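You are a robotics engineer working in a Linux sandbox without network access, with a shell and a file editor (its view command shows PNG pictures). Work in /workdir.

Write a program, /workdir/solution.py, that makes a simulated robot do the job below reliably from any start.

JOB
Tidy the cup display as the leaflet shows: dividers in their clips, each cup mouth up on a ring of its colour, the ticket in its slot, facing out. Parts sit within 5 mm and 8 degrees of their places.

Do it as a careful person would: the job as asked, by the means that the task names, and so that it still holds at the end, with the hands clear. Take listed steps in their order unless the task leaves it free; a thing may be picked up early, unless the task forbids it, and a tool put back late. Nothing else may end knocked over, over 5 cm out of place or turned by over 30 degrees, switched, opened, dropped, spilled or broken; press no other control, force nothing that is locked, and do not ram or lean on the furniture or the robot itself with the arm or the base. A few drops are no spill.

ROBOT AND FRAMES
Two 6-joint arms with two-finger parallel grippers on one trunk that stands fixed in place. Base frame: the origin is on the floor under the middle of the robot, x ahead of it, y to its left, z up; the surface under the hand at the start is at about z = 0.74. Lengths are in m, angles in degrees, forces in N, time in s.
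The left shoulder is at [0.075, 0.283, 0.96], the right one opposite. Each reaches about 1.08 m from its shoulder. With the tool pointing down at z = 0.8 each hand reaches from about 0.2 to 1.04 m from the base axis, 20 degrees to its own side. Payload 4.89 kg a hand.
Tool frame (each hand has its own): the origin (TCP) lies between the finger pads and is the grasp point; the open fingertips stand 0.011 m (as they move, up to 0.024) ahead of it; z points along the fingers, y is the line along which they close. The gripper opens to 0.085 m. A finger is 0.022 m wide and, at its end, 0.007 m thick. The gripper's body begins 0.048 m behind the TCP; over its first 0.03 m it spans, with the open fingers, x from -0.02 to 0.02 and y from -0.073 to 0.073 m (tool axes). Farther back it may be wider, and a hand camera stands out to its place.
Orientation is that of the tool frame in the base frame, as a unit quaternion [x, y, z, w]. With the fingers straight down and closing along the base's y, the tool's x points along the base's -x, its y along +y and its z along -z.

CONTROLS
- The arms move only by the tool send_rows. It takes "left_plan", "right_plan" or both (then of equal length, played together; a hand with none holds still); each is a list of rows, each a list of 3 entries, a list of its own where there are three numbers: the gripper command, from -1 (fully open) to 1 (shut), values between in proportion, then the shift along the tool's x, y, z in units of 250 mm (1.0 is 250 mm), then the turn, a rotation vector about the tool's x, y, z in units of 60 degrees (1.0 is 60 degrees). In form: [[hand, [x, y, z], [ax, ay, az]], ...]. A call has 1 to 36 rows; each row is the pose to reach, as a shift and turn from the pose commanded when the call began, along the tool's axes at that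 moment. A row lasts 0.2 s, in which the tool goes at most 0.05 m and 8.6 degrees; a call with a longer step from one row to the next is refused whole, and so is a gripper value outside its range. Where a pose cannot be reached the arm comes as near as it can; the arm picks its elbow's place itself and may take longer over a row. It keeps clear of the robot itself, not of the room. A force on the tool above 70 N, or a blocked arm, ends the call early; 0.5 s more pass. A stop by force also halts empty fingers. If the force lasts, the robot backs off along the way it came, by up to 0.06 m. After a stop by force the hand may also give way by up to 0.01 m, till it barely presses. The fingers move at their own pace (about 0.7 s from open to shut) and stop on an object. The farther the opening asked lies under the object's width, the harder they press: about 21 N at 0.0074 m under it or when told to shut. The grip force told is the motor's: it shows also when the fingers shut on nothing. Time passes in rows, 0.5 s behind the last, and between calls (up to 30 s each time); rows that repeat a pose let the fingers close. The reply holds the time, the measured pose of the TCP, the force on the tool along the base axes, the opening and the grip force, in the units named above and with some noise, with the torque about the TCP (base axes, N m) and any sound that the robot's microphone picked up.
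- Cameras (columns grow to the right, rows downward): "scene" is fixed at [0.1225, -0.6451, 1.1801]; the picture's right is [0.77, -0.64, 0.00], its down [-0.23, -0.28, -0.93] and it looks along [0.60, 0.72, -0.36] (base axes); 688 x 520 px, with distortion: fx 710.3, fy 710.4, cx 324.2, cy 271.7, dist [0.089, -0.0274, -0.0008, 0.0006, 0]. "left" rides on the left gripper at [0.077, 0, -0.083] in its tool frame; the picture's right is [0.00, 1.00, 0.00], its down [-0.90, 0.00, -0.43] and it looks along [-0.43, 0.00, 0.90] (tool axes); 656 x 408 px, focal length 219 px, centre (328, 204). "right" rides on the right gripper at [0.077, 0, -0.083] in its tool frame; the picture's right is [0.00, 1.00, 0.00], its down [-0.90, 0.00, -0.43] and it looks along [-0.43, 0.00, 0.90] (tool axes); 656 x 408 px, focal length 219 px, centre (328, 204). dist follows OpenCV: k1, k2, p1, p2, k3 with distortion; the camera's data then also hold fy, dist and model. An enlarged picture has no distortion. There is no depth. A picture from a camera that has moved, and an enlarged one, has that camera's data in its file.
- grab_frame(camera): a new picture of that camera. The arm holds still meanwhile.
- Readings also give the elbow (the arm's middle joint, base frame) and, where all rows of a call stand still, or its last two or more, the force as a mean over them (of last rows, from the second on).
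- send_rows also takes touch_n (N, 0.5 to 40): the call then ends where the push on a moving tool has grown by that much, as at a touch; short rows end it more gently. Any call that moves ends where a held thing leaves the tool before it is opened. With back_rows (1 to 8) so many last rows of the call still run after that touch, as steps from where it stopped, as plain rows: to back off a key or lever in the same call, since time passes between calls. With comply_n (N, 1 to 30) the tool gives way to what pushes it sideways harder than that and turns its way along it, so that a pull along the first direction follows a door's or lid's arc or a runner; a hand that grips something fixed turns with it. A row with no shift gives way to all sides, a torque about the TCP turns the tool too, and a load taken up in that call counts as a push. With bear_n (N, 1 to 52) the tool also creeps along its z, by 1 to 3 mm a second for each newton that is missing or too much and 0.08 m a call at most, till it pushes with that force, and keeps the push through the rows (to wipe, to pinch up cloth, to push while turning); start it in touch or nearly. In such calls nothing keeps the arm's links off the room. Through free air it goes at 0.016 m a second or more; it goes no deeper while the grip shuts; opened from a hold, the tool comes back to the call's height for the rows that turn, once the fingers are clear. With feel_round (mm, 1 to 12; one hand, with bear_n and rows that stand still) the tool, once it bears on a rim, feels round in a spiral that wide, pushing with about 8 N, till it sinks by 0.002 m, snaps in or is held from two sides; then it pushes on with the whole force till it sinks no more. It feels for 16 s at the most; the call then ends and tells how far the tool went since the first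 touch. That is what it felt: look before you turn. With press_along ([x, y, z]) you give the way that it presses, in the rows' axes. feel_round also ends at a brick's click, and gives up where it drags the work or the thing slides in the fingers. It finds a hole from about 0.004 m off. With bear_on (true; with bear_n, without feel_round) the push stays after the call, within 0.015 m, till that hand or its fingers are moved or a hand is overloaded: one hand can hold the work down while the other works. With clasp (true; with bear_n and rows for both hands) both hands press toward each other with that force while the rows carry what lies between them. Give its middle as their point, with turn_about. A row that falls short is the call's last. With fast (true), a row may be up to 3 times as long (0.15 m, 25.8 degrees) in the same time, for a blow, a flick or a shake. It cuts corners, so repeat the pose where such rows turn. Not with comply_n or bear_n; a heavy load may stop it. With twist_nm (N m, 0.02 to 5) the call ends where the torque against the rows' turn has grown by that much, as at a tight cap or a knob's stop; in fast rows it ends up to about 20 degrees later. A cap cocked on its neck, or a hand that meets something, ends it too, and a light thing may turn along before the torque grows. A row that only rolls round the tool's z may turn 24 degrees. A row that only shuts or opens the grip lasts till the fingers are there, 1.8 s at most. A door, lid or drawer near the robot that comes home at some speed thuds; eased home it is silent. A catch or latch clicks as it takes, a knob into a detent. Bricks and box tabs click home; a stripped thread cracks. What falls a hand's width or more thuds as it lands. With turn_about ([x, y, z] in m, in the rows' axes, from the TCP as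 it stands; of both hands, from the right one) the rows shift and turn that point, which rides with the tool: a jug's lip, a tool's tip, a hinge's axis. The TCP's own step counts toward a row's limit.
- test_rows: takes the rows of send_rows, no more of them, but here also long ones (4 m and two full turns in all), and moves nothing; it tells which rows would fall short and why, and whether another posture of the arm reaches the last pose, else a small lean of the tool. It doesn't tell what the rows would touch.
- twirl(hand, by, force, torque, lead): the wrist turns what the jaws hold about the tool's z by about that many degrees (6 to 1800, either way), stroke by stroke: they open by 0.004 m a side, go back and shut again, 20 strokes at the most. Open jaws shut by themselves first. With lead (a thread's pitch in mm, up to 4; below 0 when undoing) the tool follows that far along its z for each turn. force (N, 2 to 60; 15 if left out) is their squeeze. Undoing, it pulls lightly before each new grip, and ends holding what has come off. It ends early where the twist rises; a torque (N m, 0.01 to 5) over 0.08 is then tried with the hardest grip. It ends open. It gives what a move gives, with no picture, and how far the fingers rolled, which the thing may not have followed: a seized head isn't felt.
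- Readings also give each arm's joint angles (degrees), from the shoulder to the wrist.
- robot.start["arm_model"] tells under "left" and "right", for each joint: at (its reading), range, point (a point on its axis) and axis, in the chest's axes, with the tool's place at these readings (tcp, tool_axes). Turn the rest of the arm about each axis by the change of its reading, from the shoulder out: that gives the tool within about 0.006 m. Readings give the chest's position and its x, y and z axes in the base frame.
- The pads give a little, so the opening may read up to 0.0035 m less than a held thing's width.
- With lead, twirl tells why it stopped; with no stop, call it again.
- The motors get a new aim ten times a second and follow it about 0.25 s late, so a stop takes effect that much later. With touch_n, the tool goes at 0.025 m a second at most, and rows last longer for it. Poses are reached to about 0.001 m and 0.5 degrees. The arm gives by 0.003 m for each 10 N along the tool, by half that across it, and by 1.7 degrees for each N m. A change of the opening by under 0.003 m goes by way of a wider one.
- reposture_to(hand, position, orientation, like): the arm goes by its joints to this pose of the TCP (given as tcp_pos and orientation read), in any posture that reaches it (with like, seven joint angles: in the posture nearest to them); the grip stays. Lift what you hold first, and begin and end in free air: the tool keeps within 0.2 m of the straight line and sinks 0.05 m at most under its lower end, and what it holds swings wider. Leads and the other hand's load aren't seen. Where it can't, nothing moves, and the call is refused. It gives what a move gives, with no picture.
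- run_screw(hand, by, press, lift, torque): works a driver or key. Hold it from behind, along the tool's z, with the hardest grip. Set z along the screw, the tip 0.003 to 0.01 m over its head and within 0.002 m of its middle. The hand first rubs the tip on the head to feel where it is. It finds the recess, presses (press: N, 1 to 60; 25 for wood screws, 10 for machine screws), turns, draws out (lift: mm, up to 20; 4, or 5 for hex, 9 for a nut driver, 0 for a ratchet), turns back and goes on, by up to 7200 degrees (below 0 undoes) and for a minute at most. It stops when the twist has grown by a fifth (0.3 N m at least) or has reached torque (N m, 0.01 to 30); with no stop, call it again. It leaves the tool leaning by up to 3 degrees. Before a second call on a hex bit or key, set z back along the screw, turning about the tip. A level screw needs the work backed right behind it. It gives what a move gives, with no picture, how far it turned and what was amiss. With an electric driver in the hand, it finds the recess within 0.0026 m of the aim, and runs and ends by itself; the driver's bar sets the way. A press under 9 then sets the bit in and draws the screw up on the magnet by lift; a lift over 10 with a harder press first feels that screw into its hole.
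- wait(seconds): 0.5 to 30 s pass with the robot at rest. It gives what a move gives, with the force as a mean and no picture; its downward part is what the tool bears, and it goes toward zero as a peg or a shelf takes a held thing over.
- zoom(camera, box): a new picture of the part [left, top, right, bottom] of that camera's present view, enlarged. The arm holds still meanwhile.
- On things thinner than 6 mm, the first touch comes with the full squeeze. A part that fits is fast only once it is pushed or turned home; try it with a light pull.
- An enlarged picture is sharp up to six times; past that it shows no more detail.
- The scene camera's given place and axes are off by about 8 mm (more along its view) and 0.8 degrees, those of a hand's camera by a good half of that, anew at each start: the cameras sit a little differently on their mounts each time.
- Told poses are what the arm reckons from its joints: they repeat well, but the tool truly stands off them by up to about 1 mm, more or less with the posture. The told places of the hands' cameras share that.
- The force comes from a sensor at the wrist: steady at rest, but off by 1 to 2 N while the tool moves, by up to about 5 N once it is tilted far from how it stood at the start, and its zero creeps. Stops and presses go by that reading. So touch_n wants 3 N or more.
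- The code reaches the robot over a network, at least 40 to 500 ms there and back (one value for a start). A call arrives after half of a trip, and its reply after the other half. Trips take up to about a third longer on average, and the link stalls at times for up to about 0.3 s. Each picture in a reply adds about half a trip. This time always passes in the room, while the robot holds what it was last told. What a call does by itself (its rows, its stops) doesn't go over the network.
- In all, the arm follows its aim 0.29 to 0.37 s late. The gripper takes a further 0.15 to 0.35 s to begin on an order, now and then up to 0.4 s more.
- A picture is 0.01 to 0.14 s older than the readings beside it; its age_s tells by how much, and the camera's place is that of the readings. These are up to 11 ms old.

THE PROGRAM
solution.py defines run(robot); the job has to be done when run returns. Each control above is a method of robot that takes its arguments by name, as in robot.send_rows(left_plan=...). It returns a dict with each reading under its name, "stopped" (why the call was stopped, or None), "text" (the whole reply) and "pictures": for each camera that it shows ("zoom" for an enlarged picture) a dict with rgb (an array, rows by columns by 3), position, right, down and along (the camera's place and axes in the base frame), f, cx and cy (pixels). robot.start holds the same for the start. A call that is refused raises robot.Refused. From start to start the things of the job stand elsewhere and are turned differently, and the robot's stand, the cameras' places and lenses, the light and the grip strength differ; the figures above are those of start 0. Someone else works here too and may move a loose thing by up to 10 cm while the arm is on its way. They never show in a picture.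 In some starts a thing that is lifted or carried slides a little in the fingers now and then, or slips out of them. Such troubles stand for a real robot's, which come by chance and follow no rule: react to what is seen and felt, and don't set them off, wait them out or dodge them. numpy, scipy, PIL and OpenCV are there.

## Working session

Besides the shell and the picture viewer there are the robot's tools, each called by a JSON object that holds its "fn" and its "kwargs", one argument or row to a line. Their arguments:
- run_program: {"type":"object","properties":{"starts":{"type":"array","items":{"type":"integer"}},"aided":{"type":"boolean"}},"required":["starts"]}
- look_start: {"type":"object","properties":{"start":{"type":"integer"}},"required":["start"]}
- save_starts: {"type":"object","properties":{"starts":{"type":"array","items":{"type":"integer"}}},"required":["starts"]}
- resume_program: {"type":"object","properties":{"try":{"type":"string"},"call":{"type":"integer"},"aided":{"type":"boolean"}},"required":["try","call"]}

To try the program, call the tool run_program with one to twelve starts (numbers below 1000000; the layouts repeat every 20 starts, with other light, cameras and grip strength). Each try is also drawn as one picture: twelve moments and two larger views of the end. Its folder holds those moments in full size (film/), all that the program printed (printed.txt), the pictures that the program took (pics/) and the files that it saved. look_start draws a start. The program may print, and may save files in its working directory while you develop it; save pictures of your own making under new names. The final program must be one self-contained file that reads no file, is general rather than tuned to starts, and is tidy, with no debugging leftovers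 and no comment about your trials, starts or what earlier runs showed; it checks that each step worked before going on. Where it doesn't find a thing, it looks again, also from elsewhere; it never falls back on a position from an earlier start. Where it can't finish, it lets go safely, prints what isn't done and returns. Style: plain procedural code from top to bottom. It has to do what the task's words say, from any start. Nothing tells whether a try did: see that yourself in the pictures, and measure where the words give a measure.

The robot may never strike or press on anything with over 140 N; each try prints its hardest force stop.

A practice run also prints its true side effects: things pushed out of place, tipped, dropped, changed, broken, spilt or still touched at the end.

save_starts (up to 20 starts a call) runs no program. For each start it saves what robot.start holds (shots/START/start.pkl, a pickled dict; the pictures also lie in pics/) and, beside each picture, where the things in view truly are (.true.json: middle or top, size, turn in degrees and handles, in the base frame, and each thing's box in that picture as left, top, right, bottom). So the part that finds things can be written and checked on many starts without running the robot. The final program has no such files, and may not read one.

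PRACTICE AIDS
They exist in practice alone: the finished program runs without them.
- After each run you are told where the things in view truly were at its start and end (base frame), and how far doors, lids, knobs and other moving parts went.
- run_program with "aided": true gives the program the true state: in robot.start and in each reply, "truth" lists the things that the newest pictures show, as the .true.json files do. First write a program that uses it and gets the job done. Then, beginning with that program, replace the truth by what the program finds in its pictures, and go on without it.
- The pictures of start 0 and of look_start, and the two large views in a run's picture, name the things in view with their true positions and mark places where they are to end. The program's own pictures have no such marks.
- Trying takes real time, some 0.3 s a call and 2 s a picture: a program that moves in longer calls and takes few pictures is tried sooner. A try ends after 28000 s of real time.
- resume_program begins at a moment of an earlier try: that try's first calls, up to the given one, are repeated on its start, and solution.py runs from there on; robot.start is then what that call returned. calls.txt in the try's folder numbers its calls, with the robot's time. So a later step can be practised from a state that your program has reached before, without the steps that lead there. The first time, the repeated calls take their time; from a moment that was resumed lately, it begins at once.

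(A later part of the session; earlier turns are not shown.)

```bash
cd /workdir; cat src/p4_job.py
```

```text
# ---------------------------------------------------------------- taking stock

def name_of(thing):
    return f"{thing.colour} cup" if thing.kind == "cup" else thing.kind


def things_like(model):
    return [thing for thing in S.things if name_of(thing) == name_of(model)]


def cups_but(thing):
    return [other for other in all_but(thing) if other.kind == "cup"]


def hiding(thing):
    """What may stand between a camera and the thing."""
    return shelf_solids() + S.racks + [solid_of(other) for other in all_but(thing)]


def round_of_views(hand, poses):
    park(OTHER[hand])
    views = []
    for pose in poses[roomy(hand, poses)]:
        travel(hand, pose)
        views.append(look(hand))
    return views


def shelf_views(hand):
    """Views of the shelf that differ much in where the camera is and how it is turned."""
    park(OTHER[hand])
    poses, sides = viewpoints(hand, S.shelf.pose[:3, 3], [0.29])
    spins = np.array([tool_values(pose)[5] for pose in poses])
    handy = (abs(spins) < 95) & (sides[:, 2] > 0.75)
    if handy.sum() < 5:
        raise Trouble(f"the {hand} hand can't get a view of the shelf")
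    poses, spins = poses[handy], spins[handy]
    traits = np.c_[poses[:, :3, :3].reshape(-1, 9), 2 * sides[handy]]
    chosen = [sides[handy, 2].argmax()]
    while len(chosen) < 5:
        chosen.append(length(traits[:, None] - traits[chosen]).min(1).argmax())
    return round_of_views(hand, poses[sorted(chosen, key=lambda index: spins[index])])


def table_views(hand, again=False):
    """Views of the hand's side of the table; again takes them from other places."""
    x, y = S.shelf.pose[:2, 3]
    spots = [(-0.22, 0.1, 0.22, 0), (-0.2, 0.3, 0.22, 0), (0, 0.36, 0.22, 0), (0, 0.1, 0.22, 0), (0.18, 0.3, 0.33, 0)]
    if again:
        spots = [(-0.3, 0.02, 0.25, 0), (-0.1, 0.03, 0.2, 0), (0.03, 0.2, 0.2, 60), (-0.15, 0.45, 0.28, 60),
                 (0.1, 0.45, 0.33, 0)]
    values = [[np.clip(x + ahead, 0.36, 0.83), y + aside * SIDE[hand], S.table + up, 0, 0, spin * SIDE[hand]]
              for ahead, aside, up, spin in spots]
    astray = S.chance.uniform(-1, 1, (len(spots), 6)) * [0.04, 0.06, 0, 12, 12, 45] * (again and S.setbacks > 1)
    return round_of_views(hand, tool_pose(values + astray))


def find_shelf():
    """Seeks the shelf in the first pictures, then from other places above the table."""
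    views = [view_of(hand, S.robot.start["pictures"][hand]) for hand in SIDE]
    spots = [(x, y) for y in (0, 0.2, -0.2) for x in (0.66, 0.52, 0.78)]
    while True:
        found = [shelf for shelf in map(search_shelf, views) if shelf]
        if found:
            S.shelf = max(found, key=lambda shelf: shelf.likeness)
            face_shelf(views)
            return
        if not spots:
            raise Trouble("the shelf is nowhere to be seen")
        x, y = spots.pop(0)
        views = round_of_views("left" if y >= 0 else "right", tool_pose([[x, y, S.table + 0.32, 0, 0, 0]]))


def follow_shelf(views):
    """Keeps the shelf's pose up to date by the rings that show. False if they are not near where they were."""
    fits = [fit(S.shelf, views, [0.01, 0.01, 0, 0, 0, 2], hiding(None), margins)
            for margins in ((0.004, 0.002), (0.012, 0.007, 0.004, 0.002))]
    shelf = max(fits, key=lambda shelf: shelf.seen)
    change = length(carried(shelf.pose, RINGS) - carried(S.shelf.pose, RINGS)).max()
    if change > 0.0015 and (shelf.seen - 0.65) * shelf.expected > 10:
        if S.holding and S.holding.final:
            S.holding.goal = shelf.pose @ inverse(S.shelf.pose) @ S.holding.goal
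        S.shelf = shelf
        return True
    return fits[0].expected < 60 or fits[0].seen > 0.45


def refit(thing, views):
    """The thing as the views show it near where it was, or None."""
    if thing.kind == "cup":
        found = settle_cup(thing, views, hiding(thing))
    elif tilt(thing.pose) > 8:
        found = settle_plate(thing, views, hiding(thing))
    else:
        found = fit_plate(thing, views, hiding(thing), [0.005, 0.005, 0.001, 5, 0.5, 2])
    return found if found.seen > 0.5 else None


def add_plates(kind, views):
    """Seeks the plates that are missing: at first in the rack, later anywhere."""
    wanted = PLATE_COUNT[kind] - sum(thing.kind == kind for thing in S.things)
    if S.area:
        for _ in range(wanted):
            S.things += filter(None, [search_fallen(kind, views, S.things)])
        return
    for plate in search_rack(kind, views, hiding(None)) if wanted else []:
        new = all(length(plate.pose[:2, 3] - thing.pose[:2, 3]) > 0.02 for thing in S.things)
        if wanted and new and plate.seen > 0.55:
            wanted -= 1
            S.things.append(plate)
            S.racks += rack_under(plate)


def add_cups(colour, views):
    while sum(name_of(thing) == colour + " cup" for thing in S.things) < S.ring_colours.count(colour):
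        cup = search_cup(colour, views, S.things)
        if not cup:
            return
        S.things.append(cup)


def take_stock(views):
    """Brings the list of things up to date. Returns whether all of them were found."""
    if not follow_shelf(views):
        found = [shelf for shelf in map(search_shelf, views) if shelf]
        if found:
            S.shelf = fit(max(found, key=lambda shelf: shelf.likeness), views, [0.01, 0.01, 0, 0, 0, 3])
            face_shelf(views)
    refits = [(thing, refit(thing, views)) for thing in S.things]
    S.things = [thing for thing, found in refits if found]
    for thing, found in refits:
        if found:
            thing.pose = found.pose
    for kind in PLATE_COUNT:
        add_plates(kind, views)
    for colour in 2 * CUP_COLOURS:
        add_cups(colour, views)
    return len(S.things) == PART_COUNT


def leaning_wall(foot, left, right):
    return solid_box(foot, [-0.002, right, 0], [0.3, left, LEAFLET_LENGTH])


def mark_off():
    """Bounds the work by the leaflet and by where parts have been; what lies to either side is to be passed over."""
    S.spots += [thing.pose[:3, 3] for thing in S.things] + list(carried(S.shelf.pose, 2 * RINGS))
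    low, high = np.min(S.spots, axis=0) - 0.07, np.max(S.spots, axis=0) + 0.07
    x, y = S.leaflet[:2, 3]
    S.area = [(max(low[0] - 0.05, 0.33), x), (low[1] + 0.15, high[1] - 0.05)]
    S.fixed = [leaning_wall(S.leaflet, LEAFLET_WIDTH / 2 + 0.008, -LEAFLET_WIDTH / 2 - 0.008),
               leaning_wall(S.leaflet, 2, high[1] + 0.04 - y), leaning_wall(S.leaflet, low[1] - y, -2),
               solid_box(np.eye(4), [0.4, high[1] + 0.04, 0], [2, 2, S.table + 0.13]),
               solid_box(np.eye(4), [0.4, -2, 0], [2, low[1], S.table + 0.13])]


def look_round(views=()):
    """Takes stock, and where something is missing looks again from elsewhere."""
    views = list(views) or [view for hand in SIDE for view in table_views(hand)]
    if not take_stock(views):
        take_stock(views + [view for hand in SIDE for view in table_views(hand, again=True)])
    mark_off()


def get_to_know():
    """Finds the shelf, sets the cameras true by it, and finds the leaflet and the parts."""
    S.fixed = [solid_box(np.eye(4), [0.2, -2, 0], [2, 2, S.table + 0.11])]
    find_shelf()
    S.fixed.append(leaning_wall(shift([S.shelf.pose[0, 3] + 0.13, 0, S.table]) @ about("y", 20), 2, -2))
    close, wide = [], []
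    for hand in SIDE:
        close += shelf_views(hand)
        wide += table_views(hand)
    if calibrate(close) > 0.8:
        raise Trouble("the pictures of the shelf don't agree")
    face_shelf(close)
    S.ring_colours = ring_colours(close)
    S.leaflet = find_leaflet(close + wide)
    look_round(close + wide)


# ---------------------------------------------------------------- where things belong

def places():
    """The places on the shelf in the leaflet's order, step by step."""
    rise = PLATE_HALF["divider"][2]
    clips = [SimpleNamespace(kind="divider", spot=shift([0, y, rise])) for y in (CLIP_Y, -CLIP_Y)]
    rings = [SimpleNamespace(kind="cup", colour=colour, spot=shift(ring + CUP_HALF * UP))
             for ring, colour in zip(RINGS, S.ring_colours)]
    slot = SimpleNamespace(kind="ticket", spot=shift([SLOT_X, 0, PLATE_HALF["ticket"][2]]) @ about("z", 90))
    return [clips, rings[:3], rings[3:6], rings[6:], [slot]]


def sits(thing, place):
    """Whether the thing is at the place, with room for what the cameras can't tell."""
    if name_of(thing) != name_of(place):
        return False
    off = inverse(S.shelf.pose @ place.spot) @ thing.pose
    if thing.kind == "cup":
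        return length(off[:3, 3]) < 0.004 and tilt(off) < 5
    facing = abs(off[1, 1]) if thing.kind == "divider" else off[1, 1]
    close = (abs(off[:3, 3]) < [0.0035, 0.005, 0.003]).all()
    return close and abs(off[2, 0]) < 0.05 and facing > np.cos(np.radians(7.5))


def open_places():
    """For each step, the places that are still to be filled."""
    return [[place for place in step if not any(sits(thing, place) for thing in S.things)] for step in places()]


def seated(thing):
    return any(sits(thing, place) for step in places() for place in step)


def strays_on_shelf():
    return [cup for cup in cups_but(None) if floor_under(cup.pose[None, :3, 3])[0] > S.table and not seated(cup)]


def in_the_way(place):
    """The stray cups that take up room that the place needs."""
    balls = placed(S.shelf.pose @ place.spot, thing_balls(place))
    return [cup for cup in cups_but(None) if clearance(balls, [solid_of(cup)]) < 0.001 and not seated(cup)]


def spare_things(place):
    """The things that could fill the place; one that is nearly there already goes before all others."""
    spare = [thing for thing in things_like(place) if not seated(thing)]
    goal = (S.shelf.pose @ place.spot)[:3, 3]
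    return [thing for thing in spare if length(thing.pose[:3, 3] - goal) < 0.03] or spare


# ---------------------------------------------------------------- picking and placing

def check_scene(view, left_out):
    """Raises Trouble if a cup that should show in the view is not there."""
    for cup in cups_but(left_out):
        if length(cup.pose[:3, 3] - camera(view)[:3, 3]) < 0.3:
            found = fit(cup, [view], np.zeros(6), hiding(cup), margins=(0.003,))
            if found.expected > 34 and found.seen < 0.2:
                raise Trouble(f"a {name_of(cup)} is not where it was")


def lose(thing, how):
    """Strikes the thing off the list, so that it is sought anew."""
    S.things = all_but(thing)
    if S.holding and S.holding.thing is thing:
        S.holding = None
    return Trouble(f"the {name_of(thing)} {how}")


def gripping(plan):
    """Whether the fingers stand apart as on something thin, or press as on a cup's body."""
    if not plan.grip.span:
        return 0.0008 < opening(plan.hand) - plan.grip.shut < 0.012
    forces = []
    for _ in range(3):
        S.reading = S.robot.wait(seconds=0.5)
        forces.append(squeeze(plan.hand))
    return np.mean(forces) > 0.45


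def see_held_cup(plan):
    """Makes sure by sight or else by feel that the cup is in the fingers, and notes if it has slid down in them."""
    cup, view = plan.thing, look(plan.hand)
    found = fit(cup, [view], [0.002, 0.0005, 0.002, 0.5, 4, 0], hiding(cup), frame=tool(plan.hand))
    if found.seen < 0.45 and not gripping(plan):
        raise lose(cup, "has left the fingers")
    sag = cup.pose[2, 3] - found.pose[2, 3]
    if found.seen > 0.45 and sag > 0.002 and not plan.grip.span:
        cup.pose = raised(cup.pose, -sag)
        plan.hold = inverse(cup.pose) @ tool(plan.hand)
    return view


def close_on(plan):
    """Shuts the fingers. A cup's body would be crushed, so there they close by steps and stop at the first touch."""
    for width in plan.grip.span + np.arange(0.0035, -0.004, -0.001) if plan.grip.span else [0]:
        set_fingers(plan.hand, width)
        if gripping(plan):
            return
    raise Trouble(f"the fingers found no {name_of(plan.thing)}")


def between_pads(hold):
    """The hold on a plate, with the plate brought flat into the plane between the pads."""
    flip = about("z", 0 if hold[1, 1] > 0 else 180)
    hold = flip @ hold
    lean = np.degrees(np.arctan2(-hold[0, 2], -hold[2, 2]))
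    return flip @ shift(hold[:3, 3] * [1, 0, 1]) @ about("y", lean) @ TOOL_DOWN


def bear(plan, path, step):
    """Moves with the load. Returns False if the move ended at a loss of touch though the load is still there."""
    stopped = follow(plan.hand, path, step)
    if stopped and "left the tool" not in stopped:
        raise Trouble(f"a move with the {name_of(plan.thing)} ended early ({stopped})")
    plan.thing.pose = tool(plan.hand) @ inverse(plan.hold)
    if not plan.grip.span and not gripping(plan):
        raise lose(plan.thing, "has left the fingers")
    if plan.grip.span and stopped:
        see_held_cup(plan)
    return not stopped


def take(plan):
    """Goes to the thing, looks at it once more, grips it and lifts it a little."""
    thing, hand = plan.thing, plan.hand
    park(OTHER[hand])
    S.width[hand] = plan.grip.open
    travel(hand, raised(thing.pose @ plan.hold, 0.06))
    view = look(hand)
    if thing.kind == "cup":
        found = fit_cup(thing, [view], hiding(thing))
    else:
        found = fit(thing, [view], [0, 0.004, 0, 0, 0, 1], hiding(thing), margins=(0.005, 0.0025), frame=thing.pose)
    if found.expected < 20:
        found = thing
    elif found.seen < 0.45 or length(found.pose[:3, 3] - thing.pose[:3, 3]) > 0.005:
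        raise lose(thing, "is not where it was")
    check_scene(view, thing)
    thing.pose = plan.origin = found.pose
    pick = thing.pose @ plan.hold
    move(hand, raised(pick, 0.05))
    move(hand, pick, touch_n=6)
    close_on(plan)
    plan.hold = inverse(thing.pose) @ tool(hand)
    if thing.kind != "cup":
        plan.hold = between_pads(plan.hold)
    S.holding = plan
    if bear(plan, [raised(tool(hand), 0.02)], 0.01) and plan.grip.span:
        see_held_cup(plan)


def carry(plan):
    """Brings what is held to a little above its goal."""
    for _ in range(6):
        load = placed(inverse(plan.hold), thing_balls(plan.thing))
        path = free_route(plan.hand, raised(plan.goal @ plan.hold, 0.02), load, plan.thing)
        if bear(plan, path[:1], 0.025) and bear(plan, [*path[1:], path[-1]], 0.03):
            return
    raise Trouble(f"the fingers keep losing touch with the {name_of(plan.thing)}")


def let_go(plan):
    """Opens the fingers, draws the hand up and looks at what it left."""
    thing, hand = plan.thing, plan.hand
    thing.pose = tool(hand) @ inverse(plan.hold)
    S.holding = None
    set_fingers(hand, plan.grip.open)
    move(hand, raised(tool(hand), 0.06), step=0.015)
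    return look(hand)


def set_down_cup(plan):
    cup, hand, put = plan.thing, plan.hand, plan.goal @ plan.hold
    for _ in range(4):
        if bear(plan, [raised(put, 0.02)], 0.015):
            break
    for _ in range(3):
        if "left the tool" not in (follow(hand, [raised(put, -0.0003)], touch_n=6) or ""):
< truncated lines 363-383 >
... comes to stand a little off its ring is set once more."""
    move_cup(plan)
    if plan.final and length(plan.thing.pose[:3, 3] - plan.goal[:3, 3]) > 0.0025:
        plan = best_transfer(plan.thing, rim_grips(), spun(plan.goal, 10))
        if plan:
            move_cup(plan)


def make_room(thing, planner):
    """Sets cups aside, the nearest first, till the planner has a plan for the thing. Returns that plan."""
    for _ in range(6):
        plan = planner(thing)
        if plan:
            return plan
        cups = [(distance_to(solid_of(thing), cup.pose[:3, 3]), cup) for cup in cups_but(thing)]
        moves = (plan_aside(cup, SIDE, cup.pose) for gap, cup in sorted(cups, key=lambda pair: pair[0]) if gap < 0.09)
        aside = next(filter(None, moves), None)
        if not aside:
            break
        move_cup(aside)
        if thing.kind != "cup":
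            study(thing)
    raise Trouble(f"no way was found to pick up the {name_of(thing)}")


def see_held_plate(plan, watching):
    """Finds how the plate lies in the fingers by now, also with the other hand's camera if that is watching."""
    plate, hand = plan.thing, plan.hand
    views = [look(hand)] + ([look(OTHER[hand])] if watching else [])
    plate.pose = tool(hand) @ inverse(plan.hold)
    found = fit(plate, views, [0.004, 0, 0.006, 0, 4, 0], hiding(plate), SLIDE_MARGINS, tool(hand))
    if found.seen > 0.6 and watching:
        plate.pose, plan.hold = found.pose, inverse(found.pose) @ tool(hand)
    if plan.final and not follow_shelf(views):
        raise Trouble("the shelf is not where it was")


def set_in_plate(plan):
    """Lowers a divider or the ticket in from above while the other hand watches.

    A divider barely fits between the shelf's walls, so it goes in short of the back wall and then down along it.
    """
    plate, hand, helper = plan.thing, plan.hand, OTHER[plan.hand]
    sides = [0.75 * side * plate.pose[:3, 1] + 0.66 * UP for side in ((1,) if plate.kind == "ticket" else (1, -1))]
    watching = aim_camera(helper, plate.pose[:3, 3], sides)
    lip = 0.046 if plate.kind == "divider" else SLOT_DEPTH + 0.012
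    walled, aside = plate.kind == "divider" and plan.final, 0.0
    for along in (0, 0, 0.0012, -0.0012, 0.0024, -0.0024, 0.0036, -0.0036):
        for _ in range(3):
            see_held_plate(plan, watching)
            lengthwise = S.shelf.pose[:3, 0] if walled else plan.goal[:3, 0]
            put = shift((along + 0.001 * walled) * lengthwise + aside * plan.goal[:3, 1]) @ plan.goal @ plan.hold
            entry = shift(lip * UP - 0.004 * walled * lengthwise) @ put
            off = inverse(entry) @ tool(hand)
            bear(plan, [raised(entry, max(tool(hand)[2, 3] - entry[2, 3], 0)), entry], 0.015)
            if length(off[:3, 3]) < 0.003:
                break
        if walled:
            bear(plan, 2 * [raised(entry, 0.034 - lip)] + 2 * [raised(put, 0.034)], 0.003)
        calm = wrist_force(hand)
        follow(hand, [raised(put, -0.003)], touch_n=7)
        if tool(hand)[2, 3] - put[2, 3] < 0.0055:
            break
        aside += np.clip((wrist_force(hand) - calm) @ plan.goal[:3, 1] * 0.0002, -0.0008, 0.0008)
        bear(plan, [raised(put, lip)], 0.015)
    else:
        raise Trouble(f"the {plate.kind} does not go in")
    view = let_go(plan)
    found = refit(plate, [view, look(helper)])
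    if not found:
        raise lose(plate, "did not stay in")
    plate.pose = found.pose


# ---------------------------------------------------------------- picking up a fallen plate

def study(plate):
    """Looks at a plate from two sides, for how it lies and which way round it is. A poor fit is sought anew."""
    hand = "left" if plate.pose[1, 3] > 0 else "right"
    park(OTHER[hand])
    across = max(plate.pose[:3, 1:3].T * [1, 1, 0], key=length)
    views = [look_at(hand, plate.pose[:3, 3], [0.6 * side * across + 0.8 * UP], 0.22) for side in (1, -1)]
    found = refit(plate, views)
    if not found or found.seen < 0.9:
        views.append(look_at(hand, plate.pose[:3, 3], [UP], 0.22))
        fits = [refit(plate, views), search_fallen(plate.kind, views, all_but(plate), plate.pose[:3, 3])]
        found = max(filter(None, fits), key=lambda found: found.seen, default=None)
    if not found:
        raise lose(plate, "is not where it was")
    plate.pose, plate.read = found.pose, found.read
    read_print(plate, views, hiding(plate))


def reach_in(plan, back, held):
    """Looks at the plate from a way back, then goes to it along the fingers' line. The other hand may hold it."""
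    plate, hand = plan.thing, plan.hand
    S.width[hand] = plan.grip.open
    travel(hand, plate.pose @ plan.hold @ shift(-back * UP))
    views = [look(hand), look(OTHER[hand])] if held else [look(hand)]
    found = fit_plate(plate, views, hiding(plate), [0.002, 0.002, 0.002, 3, 1, 1] if held else np.zeros(6))
    if found.seen < 0.45:
        raise Trouble(f"the {plate.kind} is not where it was")
    plate.pose = found.pose
    move(hand, plate.pose @ plan.hold @ shift(-0.025 * UP), step=0.02)
    follow(hand, [plate.pose @ plan.hold], touch_n=5)
    if length((inverse(plate.pose @ plan.hold) @ tool(hand))[:3, 3]) > 0.005:
        raise Trouble(f"the fingers don't get at the {plate.kind}")


def back_off(plan):
    set_fingers(plan.hand, plan.grip.open)
    goal = tool(plan.hand) @ BACK
    follow(plan.hand, [tool(plan.hand) @ shift(-0.03 * UP)], step=0.01)
    move(plan.hand, goal, step=0.02)
    park(plan.hand)


def prop_up(plan, angle):
    """Tips the divider up by the angle. It lags behind the hand, which therefore swings a little farther."""
    plate, hand = plan.thing, plan.hand
    reach_in(plan, 0.06, False)
    send(hand, [tool(hand)] * 5, bear_n=14)
    set_fingers(hand, plan.grip.open - 0.011)
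    start, swings = tool(hand), plate.pose @ swung(plan.grip, np.linspace(0, angle + 2, 13)[1:])
    send(hand, swings @ inverse(plate.pose) @ start, bear_n=12)
    if length(rotation_of(inverse(start) @ tool(hand))) < angle - 2:
        raise Trouble("the divider does not tip up")
    plate.pose = plate.pose @ swung(plan.grip, angle)


def pick_up(plan):
    """Takes a plate as it lies, swings its edge up till it is flat between the pads, and lifts it clear."""
    plate, hand, grip, prop = plan.thing, plan.hand, plan.grip, plan.prop
    park(OTHER[hand])
    if prop:
        park(hand)
        prop_up(prop, plan.prop_angle)
    reach_in(plan, 0.06, bool(prop))
    set_fingers(hand, grip.shut)
    if prop:
        back_off(prop)
    spot = inverse(plate.pose) @ tool(hand)[:, 3]
    swings = plate.pose @ swung(grip, np.linspace(0, grip.slant, 8)[1:])
    arc = shift((swings @ spot - tool(hand)[:, 3])[:, :3]) @ tool(hand)
    plan.hold, plan.goal, S.holding = grip.hold, plate.pose, plan
    for pose in [*arc, raised(arc[-1], 0.06)]:
        follow(hand, [pose], step=0.012)
    bear(plan, [tool(hand)], 0.012)


def hold_out(plan, poses):
    """Carries the plate to the first of the poses that there is a way to, and tells which that was."""
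    load = placed(inverse(plan.hold), thing_balls(plan.thing))
    for index, pose in enumerate(poses[:12]):
        if best_route(plan.hand, raised(pose @ plan.hold, 0.02), load, plan.thing) is not None:
            plan.goal = pose
            carry(plan)
            return index
    raise Trouble(f"the {plan.thing.kind} can't be held out")


def study_held(plan):
    """Shows the plate to the other hand's camera, for how it is held and which way round it is."""
    plate, hand, helper = plan.thing, plan.hand, OTHER[plan.hand]
    for side in np.array([1, -1]) * (1 if plan.hold[1, 2] > -0.1 else -1):
        park(helper)
        poses, costs = held_out(plan)
        hold_out(plan, poses[np.argsort(costs - 8 * side * poses[:, :3, 1] @ [0, -SIDE[hand], 0.4])])
        if not aim_camera(helper, plate.pose[:3, 3], [side * plate.pose[:3, 1]], 0.22):
            continue
        views = [look(hand), look(helper, plate)]
        guesses = [SimpleNamespace(kind=plate.kind, pose=pose)
                   for pose in tool(hand) @ about("y", [0, -8, 8, -16, 16]) @ inverse(plan.hold)]
        fits = [fit(guess, views, [0.004, 0.001, 0.006, 2, 5, 2], (), SLIDE_MARGINS, tool(hand)) for guess in guesses]
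        found = max(fits, key=lambda found: found.seen)
        if found.seen > 0.5:
            plate.pose = found.pose
            if not plate.read:
                read_print(plate, views, [])
            plan.hold = inverse(plate.pose) @ tool(hand)
            if plate.read:
                return park(helper)
    raise Trouble(f"the {plate.kind}'s print can't be made out")


def hand_over(plan, goals):
    """Passes the plate to the other hand, which takes it by its top. Returns that hand's plan."""
    options = plan_handover(plan, goals)
    taking = options[hold_out(plan, [pose for _, pose in options])][0]
    reach_in(taking, 0.14, True)
    close_on(taking)
    taking.hold = between_pads(inverse(plan.thing.pose) @ tool(taking.hand))
    S.holding = taking
    back_off(plan)
    return taking


def recover(plate, goals):
    """Picks up a plate and passes it from hand to hand till it is held fit for one of the goals. Returns that plan."""
    plan = make_room(plate, plan_pickup)
    pick_up(plan)
    study_held(plan)
    for _ in range(4):
        if ease_of_hold(plan, goals) > -np.inf:
            plan.final = True
            return plan
        plan = hand_over(plan, goals)
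    raise Trouble(f"no hold on the {plate.kind} suits its place")


# ---------------------------------------------------------------- the job

def place_plate(plates, goal):
    """Puts one of the plates at the goal: the handiest of those that stand upright, else a fallen one."""
    kind = plates[0].kind
    goals = goal @ about("z", [0] if kind == "ticket" else [0, 180])
    for plate in plates:
        if not plate.read or tilt(plate.pose) > 3:
            study(plate)
    fallen = [plate for plate in plates if not plate.read or tilt(plate.pose) > 12]
    plans = [] if fallen else [best_transfer(plate, plate_grips(kind), goals) for plate in plates]
    if any(plans):
        plan = max(filter(None, plans), key=lambda plan: plan.score)
        take(plan)
    else:
        plan = recover((fallen or plates)[0], goals)
    carry(plan)
    set_in_plate(plan)


def free_cup(cup, step):
    """Moves a cup that may be hemmed in: toward a free ring of the step if it has its colour, else out of the way."""
    goals = [S.shelf.pose @ place.spot for place in step
             if name_of(place) == name_of(cup) and all(other is cup for other in in_the_way(place))]
    goal = min(goals, key=lambda goal: length((goal - cup.pose)[:3, 3]), default=None)
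    place_cup(make_room(cup, lambda cup: plan_cup(cup, goal) if goals else plan_aside(cup, SIDE, cup.pose)))


def fill_one(steps):
    """Makes the next move toward filling a place of the first of the steps. Stray cups are cleared away first."""
    strays = strays_on_shelf() + [cup for step in steps for place in step for cup in in_the_way(place)]
    if strays:
        return free_cup(max(strays, key=lambda cup: cup.pose[2, 3]), steps[0])
    for place in steps[0]:
        goal, spare = S.shelf.pose @ place.spot, spare_things(place)
        if spare and place.kind != "cup":
            return place_plate(spare, goal)
        plans = [plan_cup(cup, goal) for cup in spare if cup.pose[2, 2] > 0.95]
        plans = plans if any(plans) else [plan_cup(cup, goal) for cup in spare]
        if any(plans):
            return place_cup(max(filter(None, plans), key=lambda plan: plan.score))
    spare = [cup for place in steps[0] for cup in spare_things(place)]
    if not spare:
        raise Trouble(f"a {name_of(steps[0][0])} is nowhere to be seen")
    return free_cup(spare[S.setbacks % len(spare)], steps[0])


def get_clear():
    """Puts what is still held back where it came from, or else down on a free spot, and takes both hands away."""
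    plan = S.holding
    if plan and gap_between_arms(plan.hand, tool(plan.hand), tool(OTHER[plan.hand])) < 0.02:
        set_fingers(OTHER[plan.hand], min(OPEN, opening(OTHER[plan.hand]) + 0.012))
        follow(OTHER[plan.hand], [tool(OTHER[plan.hand]) @ BACK], step=0.02)
    try:
        if plan and plan.origin is not None:
            plan.goal, plan.final = plan.origin, False
            carry(plan)
            (set_down_cup if plan.thing.kind == "cup" else set_in_plate)(plan)
        elif plan:
            pose = plan.thing.pose
            spots = free_spots(plan.thing, [plan.hand], pose)[0]
            hold_out(plan, raised(spots, S.table + 0.15) @ shift(-pose[:3, 3]) @ pose)
    except Trouble as trouble:
        print(f"It can't be put back: {trouble}.")
    if S.holding:
        follow(plan.hand, [raised(tool(plan.hand), S.table - tool(plan.hand)[2, 3])], touch_n=5)
        set_fingers(plan.hand, plan.grip.open)
    S.holding = None
    for hand in SIDE:
        if tool(hand)[2, 3] < S.table + 0.2:
            set_fingers(hand, max(S.width[hand], min(OPEN, opening(hand) + 0.012)))
            follow(hand, [raised(tool(hand), S.table + 0.2 - tool(hand)[2, 3])], step=0.02)
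    park_both()


def inspect_shelf():
    """Looks the finished shelf over."""
    hand = "left" if S.shelf.pose[1, 3] > 0 else "right"
    park(OTHER[hand])
    sides = [UP] + [S.shelf.pose[:3, :3] @ side for side in ([-0.6, 0.3, 0.8], [-0.6, -0.3, 0.8])]
    views = [look_at(hand, S.shelf.pose[:3, 3] + 0.04 * UP, [side]) for side in sides]
    if not take_stock(views):
        look_round()


def tidy():
    get_to_know()
    for _ in range(70):
        try:
            if not any(open_places()):
                inspect_shelf()
            steps = [step for step in open_places() if step]
            if not steps:
                return
            fill_one(steps)
            S.setbacks = 0
            if len(S.things) < PART_COUNT:
                look_round()
        except Trouble as trouble:
            S.setbacks += 1
            if S.setbacks > 5:
                raise
            print(f"Looking round again: {trouble}.")
            get_clear()
            look_round()


def begin(robot):
    S.robot, S.reading = robot, robot.start
    S.width = {hand: OPEN for hand in SIDE}
    S.mount = {hand: np.eye(4) for hand in SIDE}
    S.white, S.table, S.shelf, S.ring_colours, S.holding = {}, 0.74, None, [], None
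    S.things, S.fixed, S.racks, S.spots, S.area = [], [], [], [], []
    S.setbacks, S.chance = 0, np.random.default_rng(0)


def run(robot):
    begin(robot)
    try:
        tidy()
    except (Trouble, robot.Refused) as trouble:
        print(f"Giving up: {trouble}.")
    try:
        get_clear()
    except (Trouble, robot.Refused) as trouble:
        print(f"The hands stay where they are: {trouble}.")
    left = [name_of(place) for step in open_places() for place in step]
    print("Not done: " + ", ".join(left) if left else "The display is tidy.")
```

```bash
cd /workdir; sed -n 355,390p src/p4_job.py; cat src/p3_plan.py
```

```text
def set_down_cup(plan):
    cup, hand, put = plan.thing, plan.hand, plan.goal @ plan.hold
    for _ in range(4):
        if bear(plan, [raised(put, 0.02)], 0.015):
            break
    for _ in range(3):
        if "left the tool" not in (follow(hand, [raised(put, -0.0003)], touch_n=6) or ""):
            break
    view = let_go(plan)
    cup.pose = plan.goal
    found = fit_cup(cup, [view], hiding(cup))
    if found.seen < 0.45:
        raise lose(cup, "did not stay as it was set down")
    cup.pose = found.pose


def move_cup(plan):
    take(plan)
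    carry(plan)
    view = see_held_cup(plan)
    if plan.final and not follow_shelf([view]):
        raise Trouble("the shelf is not where it was")
    check_scene(view, plan.thing)
    set_down_cup(plan)


def place_cup(plan):
    """Moves a cup as planned. One that comes to stand a little off its ring is set once more."""
    move_cup(plan)
    if plan.final and length(plan.thing.pose[:3, 3] - plan.goal[:3, 3]) > 0.0025:
        plan = best_transfer(plan.thing, rim_grips(), spun(plan.goal, 10))
        if plan:
            move_cup(plan)




# ---------------------------------------------------------------- getting about

def all_but(thing):
    return [other for other in S.things if other is not thing]


def solids(left_out=None):
    """All that the robot has to keep clear of, the table first."""
    table = solid_box(np.eye(4), [0.1, -2, 0], [2, 2, S.table])
    shelf = shelf_solids() if S.shelf else []
    return [table] + S.fixed + S.racks + shelf + [solid_of(thing) for thing in all_but(left_out)]


def line_over(hand, goal, vias, winding):
    start, end = tool_values(tool(hand)), tool_values(goal)
    end[5] = start[5] + wrapped(end[5] - start[5]) + 360 * winding
    corners = np.array([start[:2], *vias, end[:2]])
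    marks = np.r_[0, np.cumsum(length(np.diff(corners, axis=0)) + 1e-6)]
    count = int(max(marks[-1] / 0.025, length((end - start)[3:]) / 7)) + 2
    values = np.linspace(start, end, count)
    for axis in (0, 1):
        values[:, axis] = np.interp(np.linspace(0, marks[-1], count), marks, corners[:, axis])
    return tool_pose(values)


def line_of_joints(hand, goal):
    start, end = posture(hand, np.array([tool(hand), goal]))[0]
    return tool_at(hand, np.linspace(start, end, int(abs(end - start).sum() / 6) + 2))


def route(hand, poses, load, obstacles):
    """The line of poses raised just enough to pass over the obstacles, with its cost. None if that can't be done."""
    if abs(np.diff(posture(hand, poses)[0][:, 5])).max() > 90:
        return None
    lifts = np.arange(0, 0.34, 0.015)
    ladder = raised(poses[:, None], lifts)
    balls = robot_balls(hand, ladder, max(opening(hand), S.width[hand]))
    if load is not None:
        balls = np.concatenate([balls, placed(ladder, load)], -2)
    blocked = clearance(balls, obstacles, 0.02) < 0.016
    if blocked[:, -1].any():
        return None
    needed = (blocked * (lifts + 0.015)).max(1)
    tops = ndimage.maximum_filter1d(needed, 3)
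    order = np.arange(len(poses))
    tops = (tops - 0.02 * abs(order[:, None] - order)).max(1)
    poses = raised(poses, tops)
    apart = gap_between_arms(hand, np.array([tool(hand), *poses]), tool(OTHER[hand]))
    if not reaches(hand, poses, -4)[1:].all() or apart.min() < min(0.01, apart[0] - 0.002):
        return None
    return len(poses) * 0.025 + tops.sum() * 0.4, poses


def best_route(hand, goal, load=None, left_out=None):
    obstacles = solids(left_out)
    middle = (tool(hand)[:2, 3] + goal[:2, 3]) / 2
    detours = [[middle + offset] for offset in ([-0.12, 0], [-0.24, 0], [0, 0.15], [0, -0.15], [0.12, 0])]
    best = None
    for vias in [[]] + detours:
        for winding in (0, 1, -1):
            found = route(hand, line_over(hand, goal, vias, winding), load, obstacles)
            if found and (best is None or found[0] < best[0]):
                best = found
        if best and best[1][:, 2, 3].max() < max(tool(hand)[2, 3], goal[2, 3]) + 0.1:
            break
    best = best or route(hand, line_of_joints(hand, goal), load, obstacles)
    return best[1] if best else None


def free_route(hand, goal, load=None, left_out=None):
    path = best_route(hand, goal, load, left_out)
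    if path is None:
        raise Trouble(f"the {hand} hand has no free way")
    return path


def travel(hand, goal):
    """Takes the empty hand over all that stands in between to the goal."""
    path = free_route(hand, goal)
    if path[0][2, 3] > tool(hand)[2, 3] + 0.002:
        move(hand, path[0])
    move(hand, *path[1:], path[-1], goal, step=0.045)


def parking(hand):
    return tool_pose([0.42, 0.5 * SIDE[hand], S.table + 0.27, 0, 0, 0])


def park(hand):
    if length((tool(hand) - parking(hand))[:3, 3]) > 0.02:
        travel(hand, parking(hand))


def park_both():
    for hand in sorted(SIDE, key=lambda hand: best_route(hand, parking(hand)) is None):
        park(hand)


def roomy(hand, poses):
    """Which poses the hand can go to with room to spare, also for the other hand to set down what it holds."""
    good = reaches(hand, poses, 3) & (gap_between_arms(hand, poses, tool(OTHER[hand])) > 0.03)
    if S.holding:
        good &= gap_between_arms(hand, poses, S.holding.goal @ S.holding.hold) > 0.035
    return good & (clearance(robot_balls(hand, poses, S.width[hand]), solids()) > 0.02)


def viewpoints(hand, target, distances):
    """The free poses whose camera has the target clear of the fingers, and from which side each sees it."""
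    spin, lean_x, lean_y, aside, distance = grid(np.arange(-180, 180, 30), [-22, 0, 22], [-25, 0, 22],
                                                 [-0.8, -0.4, 0, 0.4, 0.8], distances).reshape(-1, 5).T
    sight = unit(np.c_[np.full_like(aside, -0.14), aside, np.ones_like(aside)])
    poses = shift(target) @ about("z", spin) @ TOOL_DOWN @ about("x", lean_x) @ about("y", lean_y)
    poses = poses @ shift(-CAMERA[:3, 3] - sight * distance[:, None])
    poses = poses[roomy(hand, poses)]
    return poses, unit((poses @ CAMERA)[:, :3, 3] - target)


def aim_camera(hand, target, sides, distance=0.24):
    """Brings the hand's camera to see the target from as near to one of the sides as it can. False if it can't."""
    poses, seen_from = viewpoints(hand, target, [distance, 1.25 * distance])
    astray = np.degrees(np.arccos(np.clip(seen_from @ unit(np.array(sides, float)).T, -1, 1))).min(1)
    rolls = abs(posture(hand, poses)[0][:, 5] - posture(hand, tool(hand))[0][5])
    cost = astray + 0.1 * rolls + 0.15 * tilt(poses @ TOOL_DOWN) + 60 * length((poses @ CAMERA)[:, :3, 3] - target)
    for pose in poses[np.argsort(cost)[:5]]:
        if best_route(hand, pose) is not None:
            travel(hand, pose)
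            return True
    return False


def look_at(hand, target, sides, distance=0.24):
    if not aim_camera(hand, target, sides, distance):
        raise Trouble(f"the {hand} hand can't get a view")
    return look(hand)


# ---------------------------------------------------------------- choosing grasps

def rim_grips():
    """Ways to pinch a cup's wall at the rim, one finger inside. Even the hardest squeeze does no harm there.

    The shallow one is for a cup that sits in another.
    """
    grips, ways = [], [(0.021, lean, abs(lean) * 0.1) for lean in (0, -10, 10, -20, 20)] + [(0.012, 0, 5)]
    for (depth, lean, cost), flip in product(ways, (0, 180)):
        sin, cos = np.sin(np.radians(lean)), np.cos(np.radians(lean))
        span = FINGER_WIDTH / 2 * (1 / cos + cos) + depth * abs(sin)
        inward = span ** 2 / (16 * CUP_RIM)
        aside = (depth - FINGER_WIDTH / 2 * abs(sin) / cos) * sin / 2
        wall = shift([0, cup_radius(CUP_HALF) - inward, CUP_HALF]) @ about("x", -CUP_SLOPE) @ TOOL_DOWN
        pose = wall @ shift([-aside, 0, 0]) @ about("y", lean) @ shift((depth - finger_tip(0)) * UP) @ about("z", flip)
        grips.append(SimpleNamespace(pose=pose, cost=cost, open=0.02, shut=0, span=0))
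    return grips


def body_grips(leans):
    """Ways to hold a cup gently across its body, with the tool leaning so far from its mouth."""
    grips = []
    for (depth, gap, cost), lean in product(((0.013, 0.067, 0), (0.008, 0.059, 2)), (*leans, *np.negative(leans))):
        width = 2 * cup_radius(0.002 + FINGER_WIDTH / 2 / np.sin(np.radians(abs(lean))))
        pose = shift(0.002 * UP) @ TOOL_DOWN @ about("y", lean) @ shift((depth - finger_tip(width)) * UP)
        grips.append(SimpleNamespace(pose=pose, cost=cost + abs(abs(lean) - 60) * 0.03, open=gap, span=width))
    return grips


def end_grips():
    """Ways to hold a lying cup gently by its mouth and its foot, for where there is no room beside it."""
    span = 2 * CUP_HALF
    return [SimpleNamespace(pose=about("z", roll) @ about("y", 90) @ about("z", flip) @ shift(-finger_tip(span) * UP),
                            cost=3 + 0.03 * abs(roll), open=span + 0.01, span=span)
            for roll, flip in product((0, -15, 15, -30, 30, -45, 45), (90, -90))]


def plate_grips(kind, shares=(0,)):
    """Ways to pinch a plate's top edge, at these shares of the way from its middle to its ends."""
    height, width = {"divider": (0.035, 0.022), "ticket": (0.027, 0.014)}[kind]
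    leans = {"divider": (0, -10, 10, -20, 20, -28, 28), "ticket": (0, -10, 10, -20, 20)}[kind]
    return [SimpleNamespace(pose=shift([share * PLATE_HALF[kind][0], 0, height]) @ TOOL_DOWN @ about("y", lean),
                            cost=abs(lean) * 0.08 + 5 * abs(share), open=width, shut=0, span=0)
            for share, lean in product(shares, leans)]


def ease(hand, poses, width, obstacles):
    """How good each pose is to come down to and go up from; -inf where that can't be done."""
    scores = np.full(len(poses), -np.inf)
    good = np.flatnonzero(reaches(hand, poses) & reaches(hand, raised(poses, 0.07)))
    balls = robot_balls(hand, raised(poses[good, None], np.array([0, 0.015, 0.035, 0.06])), width)
    gaps = clearance(balls, obstacles[1:], 0.012).min(1)
    above = (balls[..., 2] - balls[..., 3]).min((1, 2)) > S.table + 0.004
    apart = gap_between_arms(hand, raised(poses[good], 0.07), parking(OTHER[hand]))
    cramped = sum(~reaches(hand, raised(poses[good], 0.07), spare) for spare in (5, 12)) + (apart < 0.12)
    merit = 2.5 * np.log(np.maximum(gaps, 1e-4) / 0.012) - 0.6 * cramped
    scores[good] = np.where(above & (gaps > 0.0015) & (apart > 0.04), merit, -np.inf)
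    return scores


def roll_of(hand, poses):
    return posture(hand, poses)[0][..., 5]


def strain(hand, poses):
    """How far the poses are from the hand's easy way of pointing down."""
    return (tilt(poses @ TOOL_DOWN) / 60) ** 2 + 0.004 * abs(roll_of(hand, poses))


def new_plan(thing, hand, grip, score=0):
    """origin is where the thing can be put back, final whether the goal is its place, prop the other hand's part."""
    return SimpleNamespace(thing=thing, hand=hand, grip=grip, hold=grip.pose, score=score,
                           goal=None, origin=None, final=False, prop=None)


def best_transfer(thing, grips, goals, costs=0):
    """The best hand, hold and goal to take the thing to one of the goal poses. None if there is none.

    After troubles in a row the choice is shaken, so that the same way isn't tried for ever.
    """
    obstacles = solids(thing)
    spins = about("z", np.arange(0, 360, 10 if thing.kind == "cup" and abs(thing.pose[2, 2]) > 0.95 else 180))
    best = None
    for hand, grip in product(SIDE, grips):
        holds = spins @ grip.pose
        shake = S.setbacks * S.chance.random(len(holds))
        picks = ease(hand, thing.pose @ holds, grip.open, obstacles) - grip.cost - shake
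        if picks.max() <= (best.score if best else -np.inf):
            continue
        ends = goals @ (holds if thing.kind == "ticket" else holds[:1])[:, None]
        puts, rolls = np.array([ease(hand, poses, grip.open, obstacles) for poses in ends]), roll_of(hand, ends)
        turns = abs(roll_of(hand, thing.pose @ holds)[:, None] - rolls)
        scores = picks[:, None] + puts - costs - 0.006 * turns - 0.002 * abs(rolls)
        pick, put = np.unravel_index(scores.argmax(), scores.shape)
        if scores.max() > (best.score if best else -np.inf):
            goal = ends[min(pick, len(ends) - 1), put] @ inverse(holds[pick])
            best = new_plan(thing, hand, grip, scores.max())
            best.hold, best.goal, best.final = holds[pick], goal, True
    return best


def spun(poses, step):
    """The poses turned every way about the vertical through each."""
    poses = np.reshape(poses, (-1, 1, 4, 4))
    spots = shift(poses[..., :3, 3])
    return (spots @ about("z", np.arange(0, 360, step)) @ inverse(spots) @ poses).reshape(-1, 4, 4)


def free_spots(cup, hands, goal):
    """Spots on the table with room all round that the hands reach, and what each costs in way."""
    spots = grid(np.arange(*S.area[0], 0.025), np.arange(*S.area[1], 0.025), [S.table + CUP_HALF]).reshape(-1, 3)
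    room = np.min([distance_to(solid, spots) for solid in solids(cup)[1:]], axis=0)
    way = length(spots - cup.pose[:3, 3]) + 0.6 * length(spots - goal[:3, 3])
    costs = 6 * way + 40 * np.maximum(0.1 - room, 0)
    handy = np.any([reaches(hand, raised(shift(spots) @ TOOL_DOWN, 0.1), 10) for hand in hands], axis=0)
    costs[(room < 0.055) | ~handy] = np.inf
    chosen = []
    for index in np.argsort(costs):
        if costs[index] < np.inf and len(chosen) < 10 and (length(spots[chosen] - spots[index]) > 0.07).all():
            chosen.append(index)
    return shift(spots[chosen] * [1, 1, 0]), costs[chosen]


def ease_of_any(hands, goals, grips, cup):
    obstacles = solids(cup)
    return np.max([ease(hand, goals @ grip.pose, grip.open, obstacles) for hand, grip in product(hands, grips)], axis=0)


def plan_cup(cup, goal):
    """The next move of a cup: onto its ring if it can, else to where a hand that reaches the ring gets it."""
    goals = spun(goal, 10)
    plan = best_transfer(cup, rim_grips(), goals) if tilt(cup.pose) < 50 else None
    if plan:
        return plan
    hands = [hand for hand in SIDE if ease_of_any([hand], goals, rim_grips(), cup).max() > -np.inf]
    return plan_aside(cup, hands, goal)


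def plan_aside(cup, hands, goal):
    """A move of a cup to a free spot that the hands reach: upright if it can, else lying."""
    upright = cup.pose[2, 2] > 0.95
    spots, costs = free_spots(cup, hands, goal)
    if not len(spots):
        return None
    standing, _, lying = (spun(spots @ rest, 30) for rest in resting_poses(S.table)[:3])
    costs = np.repeat(costs, 12)
    leans = [lean for lean in (60, 53, 67, 46, 74, 82, 90, 100, 112, 124, 136) if abs(lean - tilt(cup.pose)) < 65]
    grips = [] if upright else body_grips(leans)
    plan = best_transfer(cup, grips + (rim_grips() if tilt(cup.pose) < 50 else []), standing, costs + 4)
    if not plan and not upright:
        next_time = ease_of_any(SIDE, lying, body_grips([46]), cup)
        plan = best_transfer(cup, grips + end_grips(), lying, costs + 12 - next_time)
    if plan:
        plan.final = False
    return plan


# ---------------------------------------------------------------- choosing how to pick up a fallen plate

def edge_spots(plate, shares):
    """Frames along a plate's edges, z inward and y out of its upper face, each with the way to the far edge."""
    x, _, z = PLATE_HALF[plate.kind]
    upper = about("z", 0 if plate.pose[2, 1] > 0 else 180)
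    return [(upper @ about("y", angle) @ shift([share * (reach - 0.013), 0, half]) @ TOOL_DOWN, 2 * half)
            for angle, half, reach in ((0, z, x), (90, x, z), (180, z, x), (270, x, z)) for share in shares]


def edge_grip(plate, spot, across, slant, width, fingers, cost):
    """The tool at a slant to the plate, its lower pad just short of the edge. The far edge is the hinge for lifting."""
    lower = shift([0, -PLATE_HALF[plate.kind][1], 0])
    fingers = fingers @ shift(-finger_tip(width) * UP)
    pose = spot @ lower @ about("x", slant) @ shift([0, width / 2 - 0.0025, 0]) @ fingers
    return SimpleNamespace(pose=pose, hold=spot @ fingers, hinge=spot @ lower @ shift(across * UP), slant=slant,
                           cost=cost, open=width, shut=0, span=0)


def scoop_grips(plate):
    """Ways to pinch an edge that has room for a finger under it."""
    grips = []
    for slant, depth, skew in product((0, 20, 35, 50), (0.018, 0.012, 0.008), (0, -25, 25)):
        sunk = (depth + FINGER_WIDTH / 2 * np.sin(np.radians(abs(skew)))) * np.sin(np.radians(slant))
        width = 0.0025 + (0.008 + sunk) / np.cos(np.radians(slant))
        cost = 0.03 * slant + 0.02 * abs(skew) + 0.035 / depth
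        for (spot, across), flip in product(edge_spots(plate, (0, -0.5, 0.5, -1, 1)), (0, 180)):
            fingers = about("y", skew) @ shift(depth * UP) @ about("z", flip)
            grips.append(edge_grip(plate, spot, across, slant, width, fingers, cost + 6 * length(spot[:3, 3])))
    return grips


def prop_grips(plate):
    """Ways to tip up a divider that lies flat: one fingertip presses on it and draws its edge against the other pad.

    The pad gets no purchase on the edge at its foot.
    """
    grips = []
    for (spot, across), flip in product(edge_spots(plate, (0, -0.3, 0.3, -0.6, 0.6)), (0, 180)):
        if not plate.read or spot[2, 2] < 0.5:
            cost = 20 * abs(inverse(spot)[0, 3]) + 40 * (across - 0.09)
            grips.append(edge_grip(plate, spot, across, 88.5, 0.082, shift(-0.0011 * UP) @ about("z", flip), cost))
    return grips


def clamp_grips(plate):
    """Ways to hold the lying ticket by two opposite edges that leave room for the other hand at its top."""
    grips = []
    for (spot, across), lean, depth in product(edge_spots(plate, (-1, 0, 1)), (0, -20, 20), (0.0014, 0.006)):
        if (across > 0.05) == (abs(spot[0, 3] * spot[2, 3]) < 1e-6):
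            ahead = finger_tip(across) + FINGER_WIDTH / 2 * np.tan(np.radians(abs(lean)))
            pose = spot @ shift([0, -depth, across / 2]) @ about("x", 90) @ about("y", lean) @ shift(-ahead * UP)
            cost = 0.05 * abs(lean) - 150 * depth - 40 * across + 6
            grips.append(SimpleNamespace(pose=pose, hold=pose, hinge=spot, slant=0, cost=cost,
                                         open=across + 0.009, shut=across - 0.009, span=0))
    return grips


def swung(grip, angles):
    """How a plate moves, in its own frame, as the gripped edge goes up by the angles."""
    return grip.hinge @ about("x", angles) @ inverse(grip.hinge)


def rated(plate, grips, hand):
    """The grips that the hand can come to along its fingers' line, as plans, the best first."""
    plans, obstacles = [], solids(plate)
    for width in {grip.open for grip in grips}:
        alike = [grip for grip in grips if grip.open == width]
        poses = plate.pose @ np.array([grip.pose for grip in alike])
        ways = poses[:, None] @ shift(np.outer([0, -0.012, -0.03, -0.06], UP))
        ways = np.concatenate([ways, raised(ways[:, -1:], 0.04), raised(ways[:, :1], 0.2)], 1)
        good = np.flatnonzero(reaches(hand, ways, 4).all(1))
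        gaps = clearance(robot_balls(hand, ways[good], width), obstacles, 0.012).min(1)
        for index, gap in zip(good[gaps > -0.001], gaps[gaps > -0.001]):
            grip, pose = alike[index], poses[index]
            score = 1.5 * np.log(gap + 0.002) - grip.cost - strain(hand, pose) - S.setbacks * S.chance.random()
            plans.append(new_plan(plate, hand, grip, score))
    return sorted(plans, key=lambda plan: -plan.score)


def plan_propped(plate, prop, angle):
    """How the other hand picks up a divider that is propped up by the angle. None if there is no way."""
    pose, flat = plate.pose @ swung(prop.grip, angle), plate.pose
    there = pose @ prop.hold @ np.array([np.eye(4), BACK])
    balls = robot_balls(prop.hand, there[0], prop.grip.open)
    if not reaches(prop.hand, there, 4).all() or clearance(balls, solids(plate)) < 0.001:
        return None
    plate.pose = pose
    plans = rated(plate, scoop_grips(plate), OTHER[prop.hand])
    plate.pose = flat
    for plan in plans[:150]:
        pick = pose @ plan.hold
        apart = gap_between_arms(plan.hand, pick @ shift(-0.06 * UP), there).min()
        if min(apart, gap_between(robot_balls(plan.hand, pick, plan.grip.open), balls)) > 0.02:
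            plan.score, plan.prop, plan.prop_angle = plan.score + prop.score + 4, prop, angle
            return plan
    return None


def plan_pickup(plate):
    """The best plan to pick up a plate as it lies, or None."""
    grips = scoop_grips(plate) + (clamp_grips(plate) if plate.kind == "ticket" else [])
    plans = [plan for hand in SIDE for plan in rated(plate, grips, hand)[:1]]
    if plate.kind == "divider" and plate.pose[2, 3] < floor_under(plate.pose[None, :3, 3])[0] + 0.016:
        props = [prop for hand in SIDE for prop in rated(plate, prop_grips(plate), hand)[:14]]
        plans += [plan_propped(plate, prop, 25) or plan_propped(plate, prop, 19) or plan_propped(plate, prop, 13)
                  for prop in props]
    return max(filter(None, plans), key=lambda plan: plan.score, default=None)


def held_out(plan):
    """The poses in free air between the arms in which a hand can hold out its plate, and what each costs."""
    heights, leans = S.table + np.array([0.28, 0.38]), np.arange(-90, 91, 22.5)
    values = grid([0.46, 0.58], [-0.12, 0, 0.12], heights, leans, leans, np.arange(0, 360, 30)).reshape(-1, 6)
    tools = tool_pose(values) @ shift(-inverse(plan.hold)[:3, 3])
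    tools = tools[reaches(plan.hand, tools, 12) & (tilt(tools @ TOOL_DOWN) < 95)]
    tools = tools[clearance(robot_balls(plan.hand, tools, plan.grip.open), solids(plan.thing)) > 0.04]
    return tools @ inverse(plan.hold), strain(plan.hand, tools)


def ease_of_hold(plan, goals):
    """Aims the plan at the goal that suits its hold best, and tells how well. It takes a pinch at the plate's top."""
    if plan.grip.shut or abs(plan.hold[0, 3]) > 0.053 or tilt(plan.hold @ TOOL_DOWN) > 45:
        return -np.inf
    ends = goals @ plan.hold
    scores = ease(plan.hand, ends, plan.grip.open, solids(plan.thing)) - 0.002 * abs(roll_of(plan.hand, ends))
    plan.goal = goals[scores.argmax()]
    return scores.max()


def handover_grips(kind):
    """Ways to pinch any edge of a plate in free air."""
    longer = shift((PLATE_HALF[kind] @ [1, 0, -1]) * UP)
    edges = [(about("y", angle), (0, -0.4, 0.4)) for angle in (0, 180)]
    edges += [(about("y", angle) @ longer, [0]) for angle in (90, -90)]
    return [SimpleNamespace(**vars(grip) | {"pose": edge @ grip.pose @ about("z", flip)})
            for edge, shares in edges for grip in plate_grips(kind, shares) for flip in (0, 180)]


def plan_handover(plan, goals):
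    """Plans for the other hand to take the held plate, by its top if it can, each with a pose. The best come first."""
    plate, giver, taker = plan.thing, plan.hand, OTHER[plan.hand]
    poses, costs = held_out(plan)
    leaves = reaches(giver, poses @ plan.hold @ BACK, 8)
    poses, costs = poses[leaves], costs[leaves]
    fingers = placed(plan.hold, gripper_balls(plan.grip.open))
    options = []
    for grip in handover_grips(plate.kind):
        ways = grip.pose @ np.array([np.eye(4), shift(-0.04 * UP), BACK])
        if gap_between(placed(ways, gripper_balls(grip.open)), fingers).min() < 0.008:
            continue
        taking = new_plan(plate, taker, grip)
        merit = max(ease_of_hold(taking, goals), -12) - grip.cost
        good = np.flatnonzero(reaches(taker, poses[:, None] @ ways, 12).all(1))
        picks = poses[good] @ grip.pose
        scores = merit - costs[good] - strain(taker, picks)
        gives = poses[good] @ plan.hold
        room = np.min([gap_between(arm_balls(taker, picks), arm_balls(giver, gives)) - 0.03,
                       gap_between_arms(taker, picks @ BACK, gives), gap_between_arms(giver, gives @ BACK, picks),
                       clearance(robot_balls(taker, picks @ BACK, grip.open), solids(plate))], axis=0)
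        options += [(scores[k], taking, poses[good[k]]) for k in np.argsort(-scores) if room[k] > 0.025][:3]
    return [option[1:] for option in sorted(options, key=lambda option: -option[0])]
```

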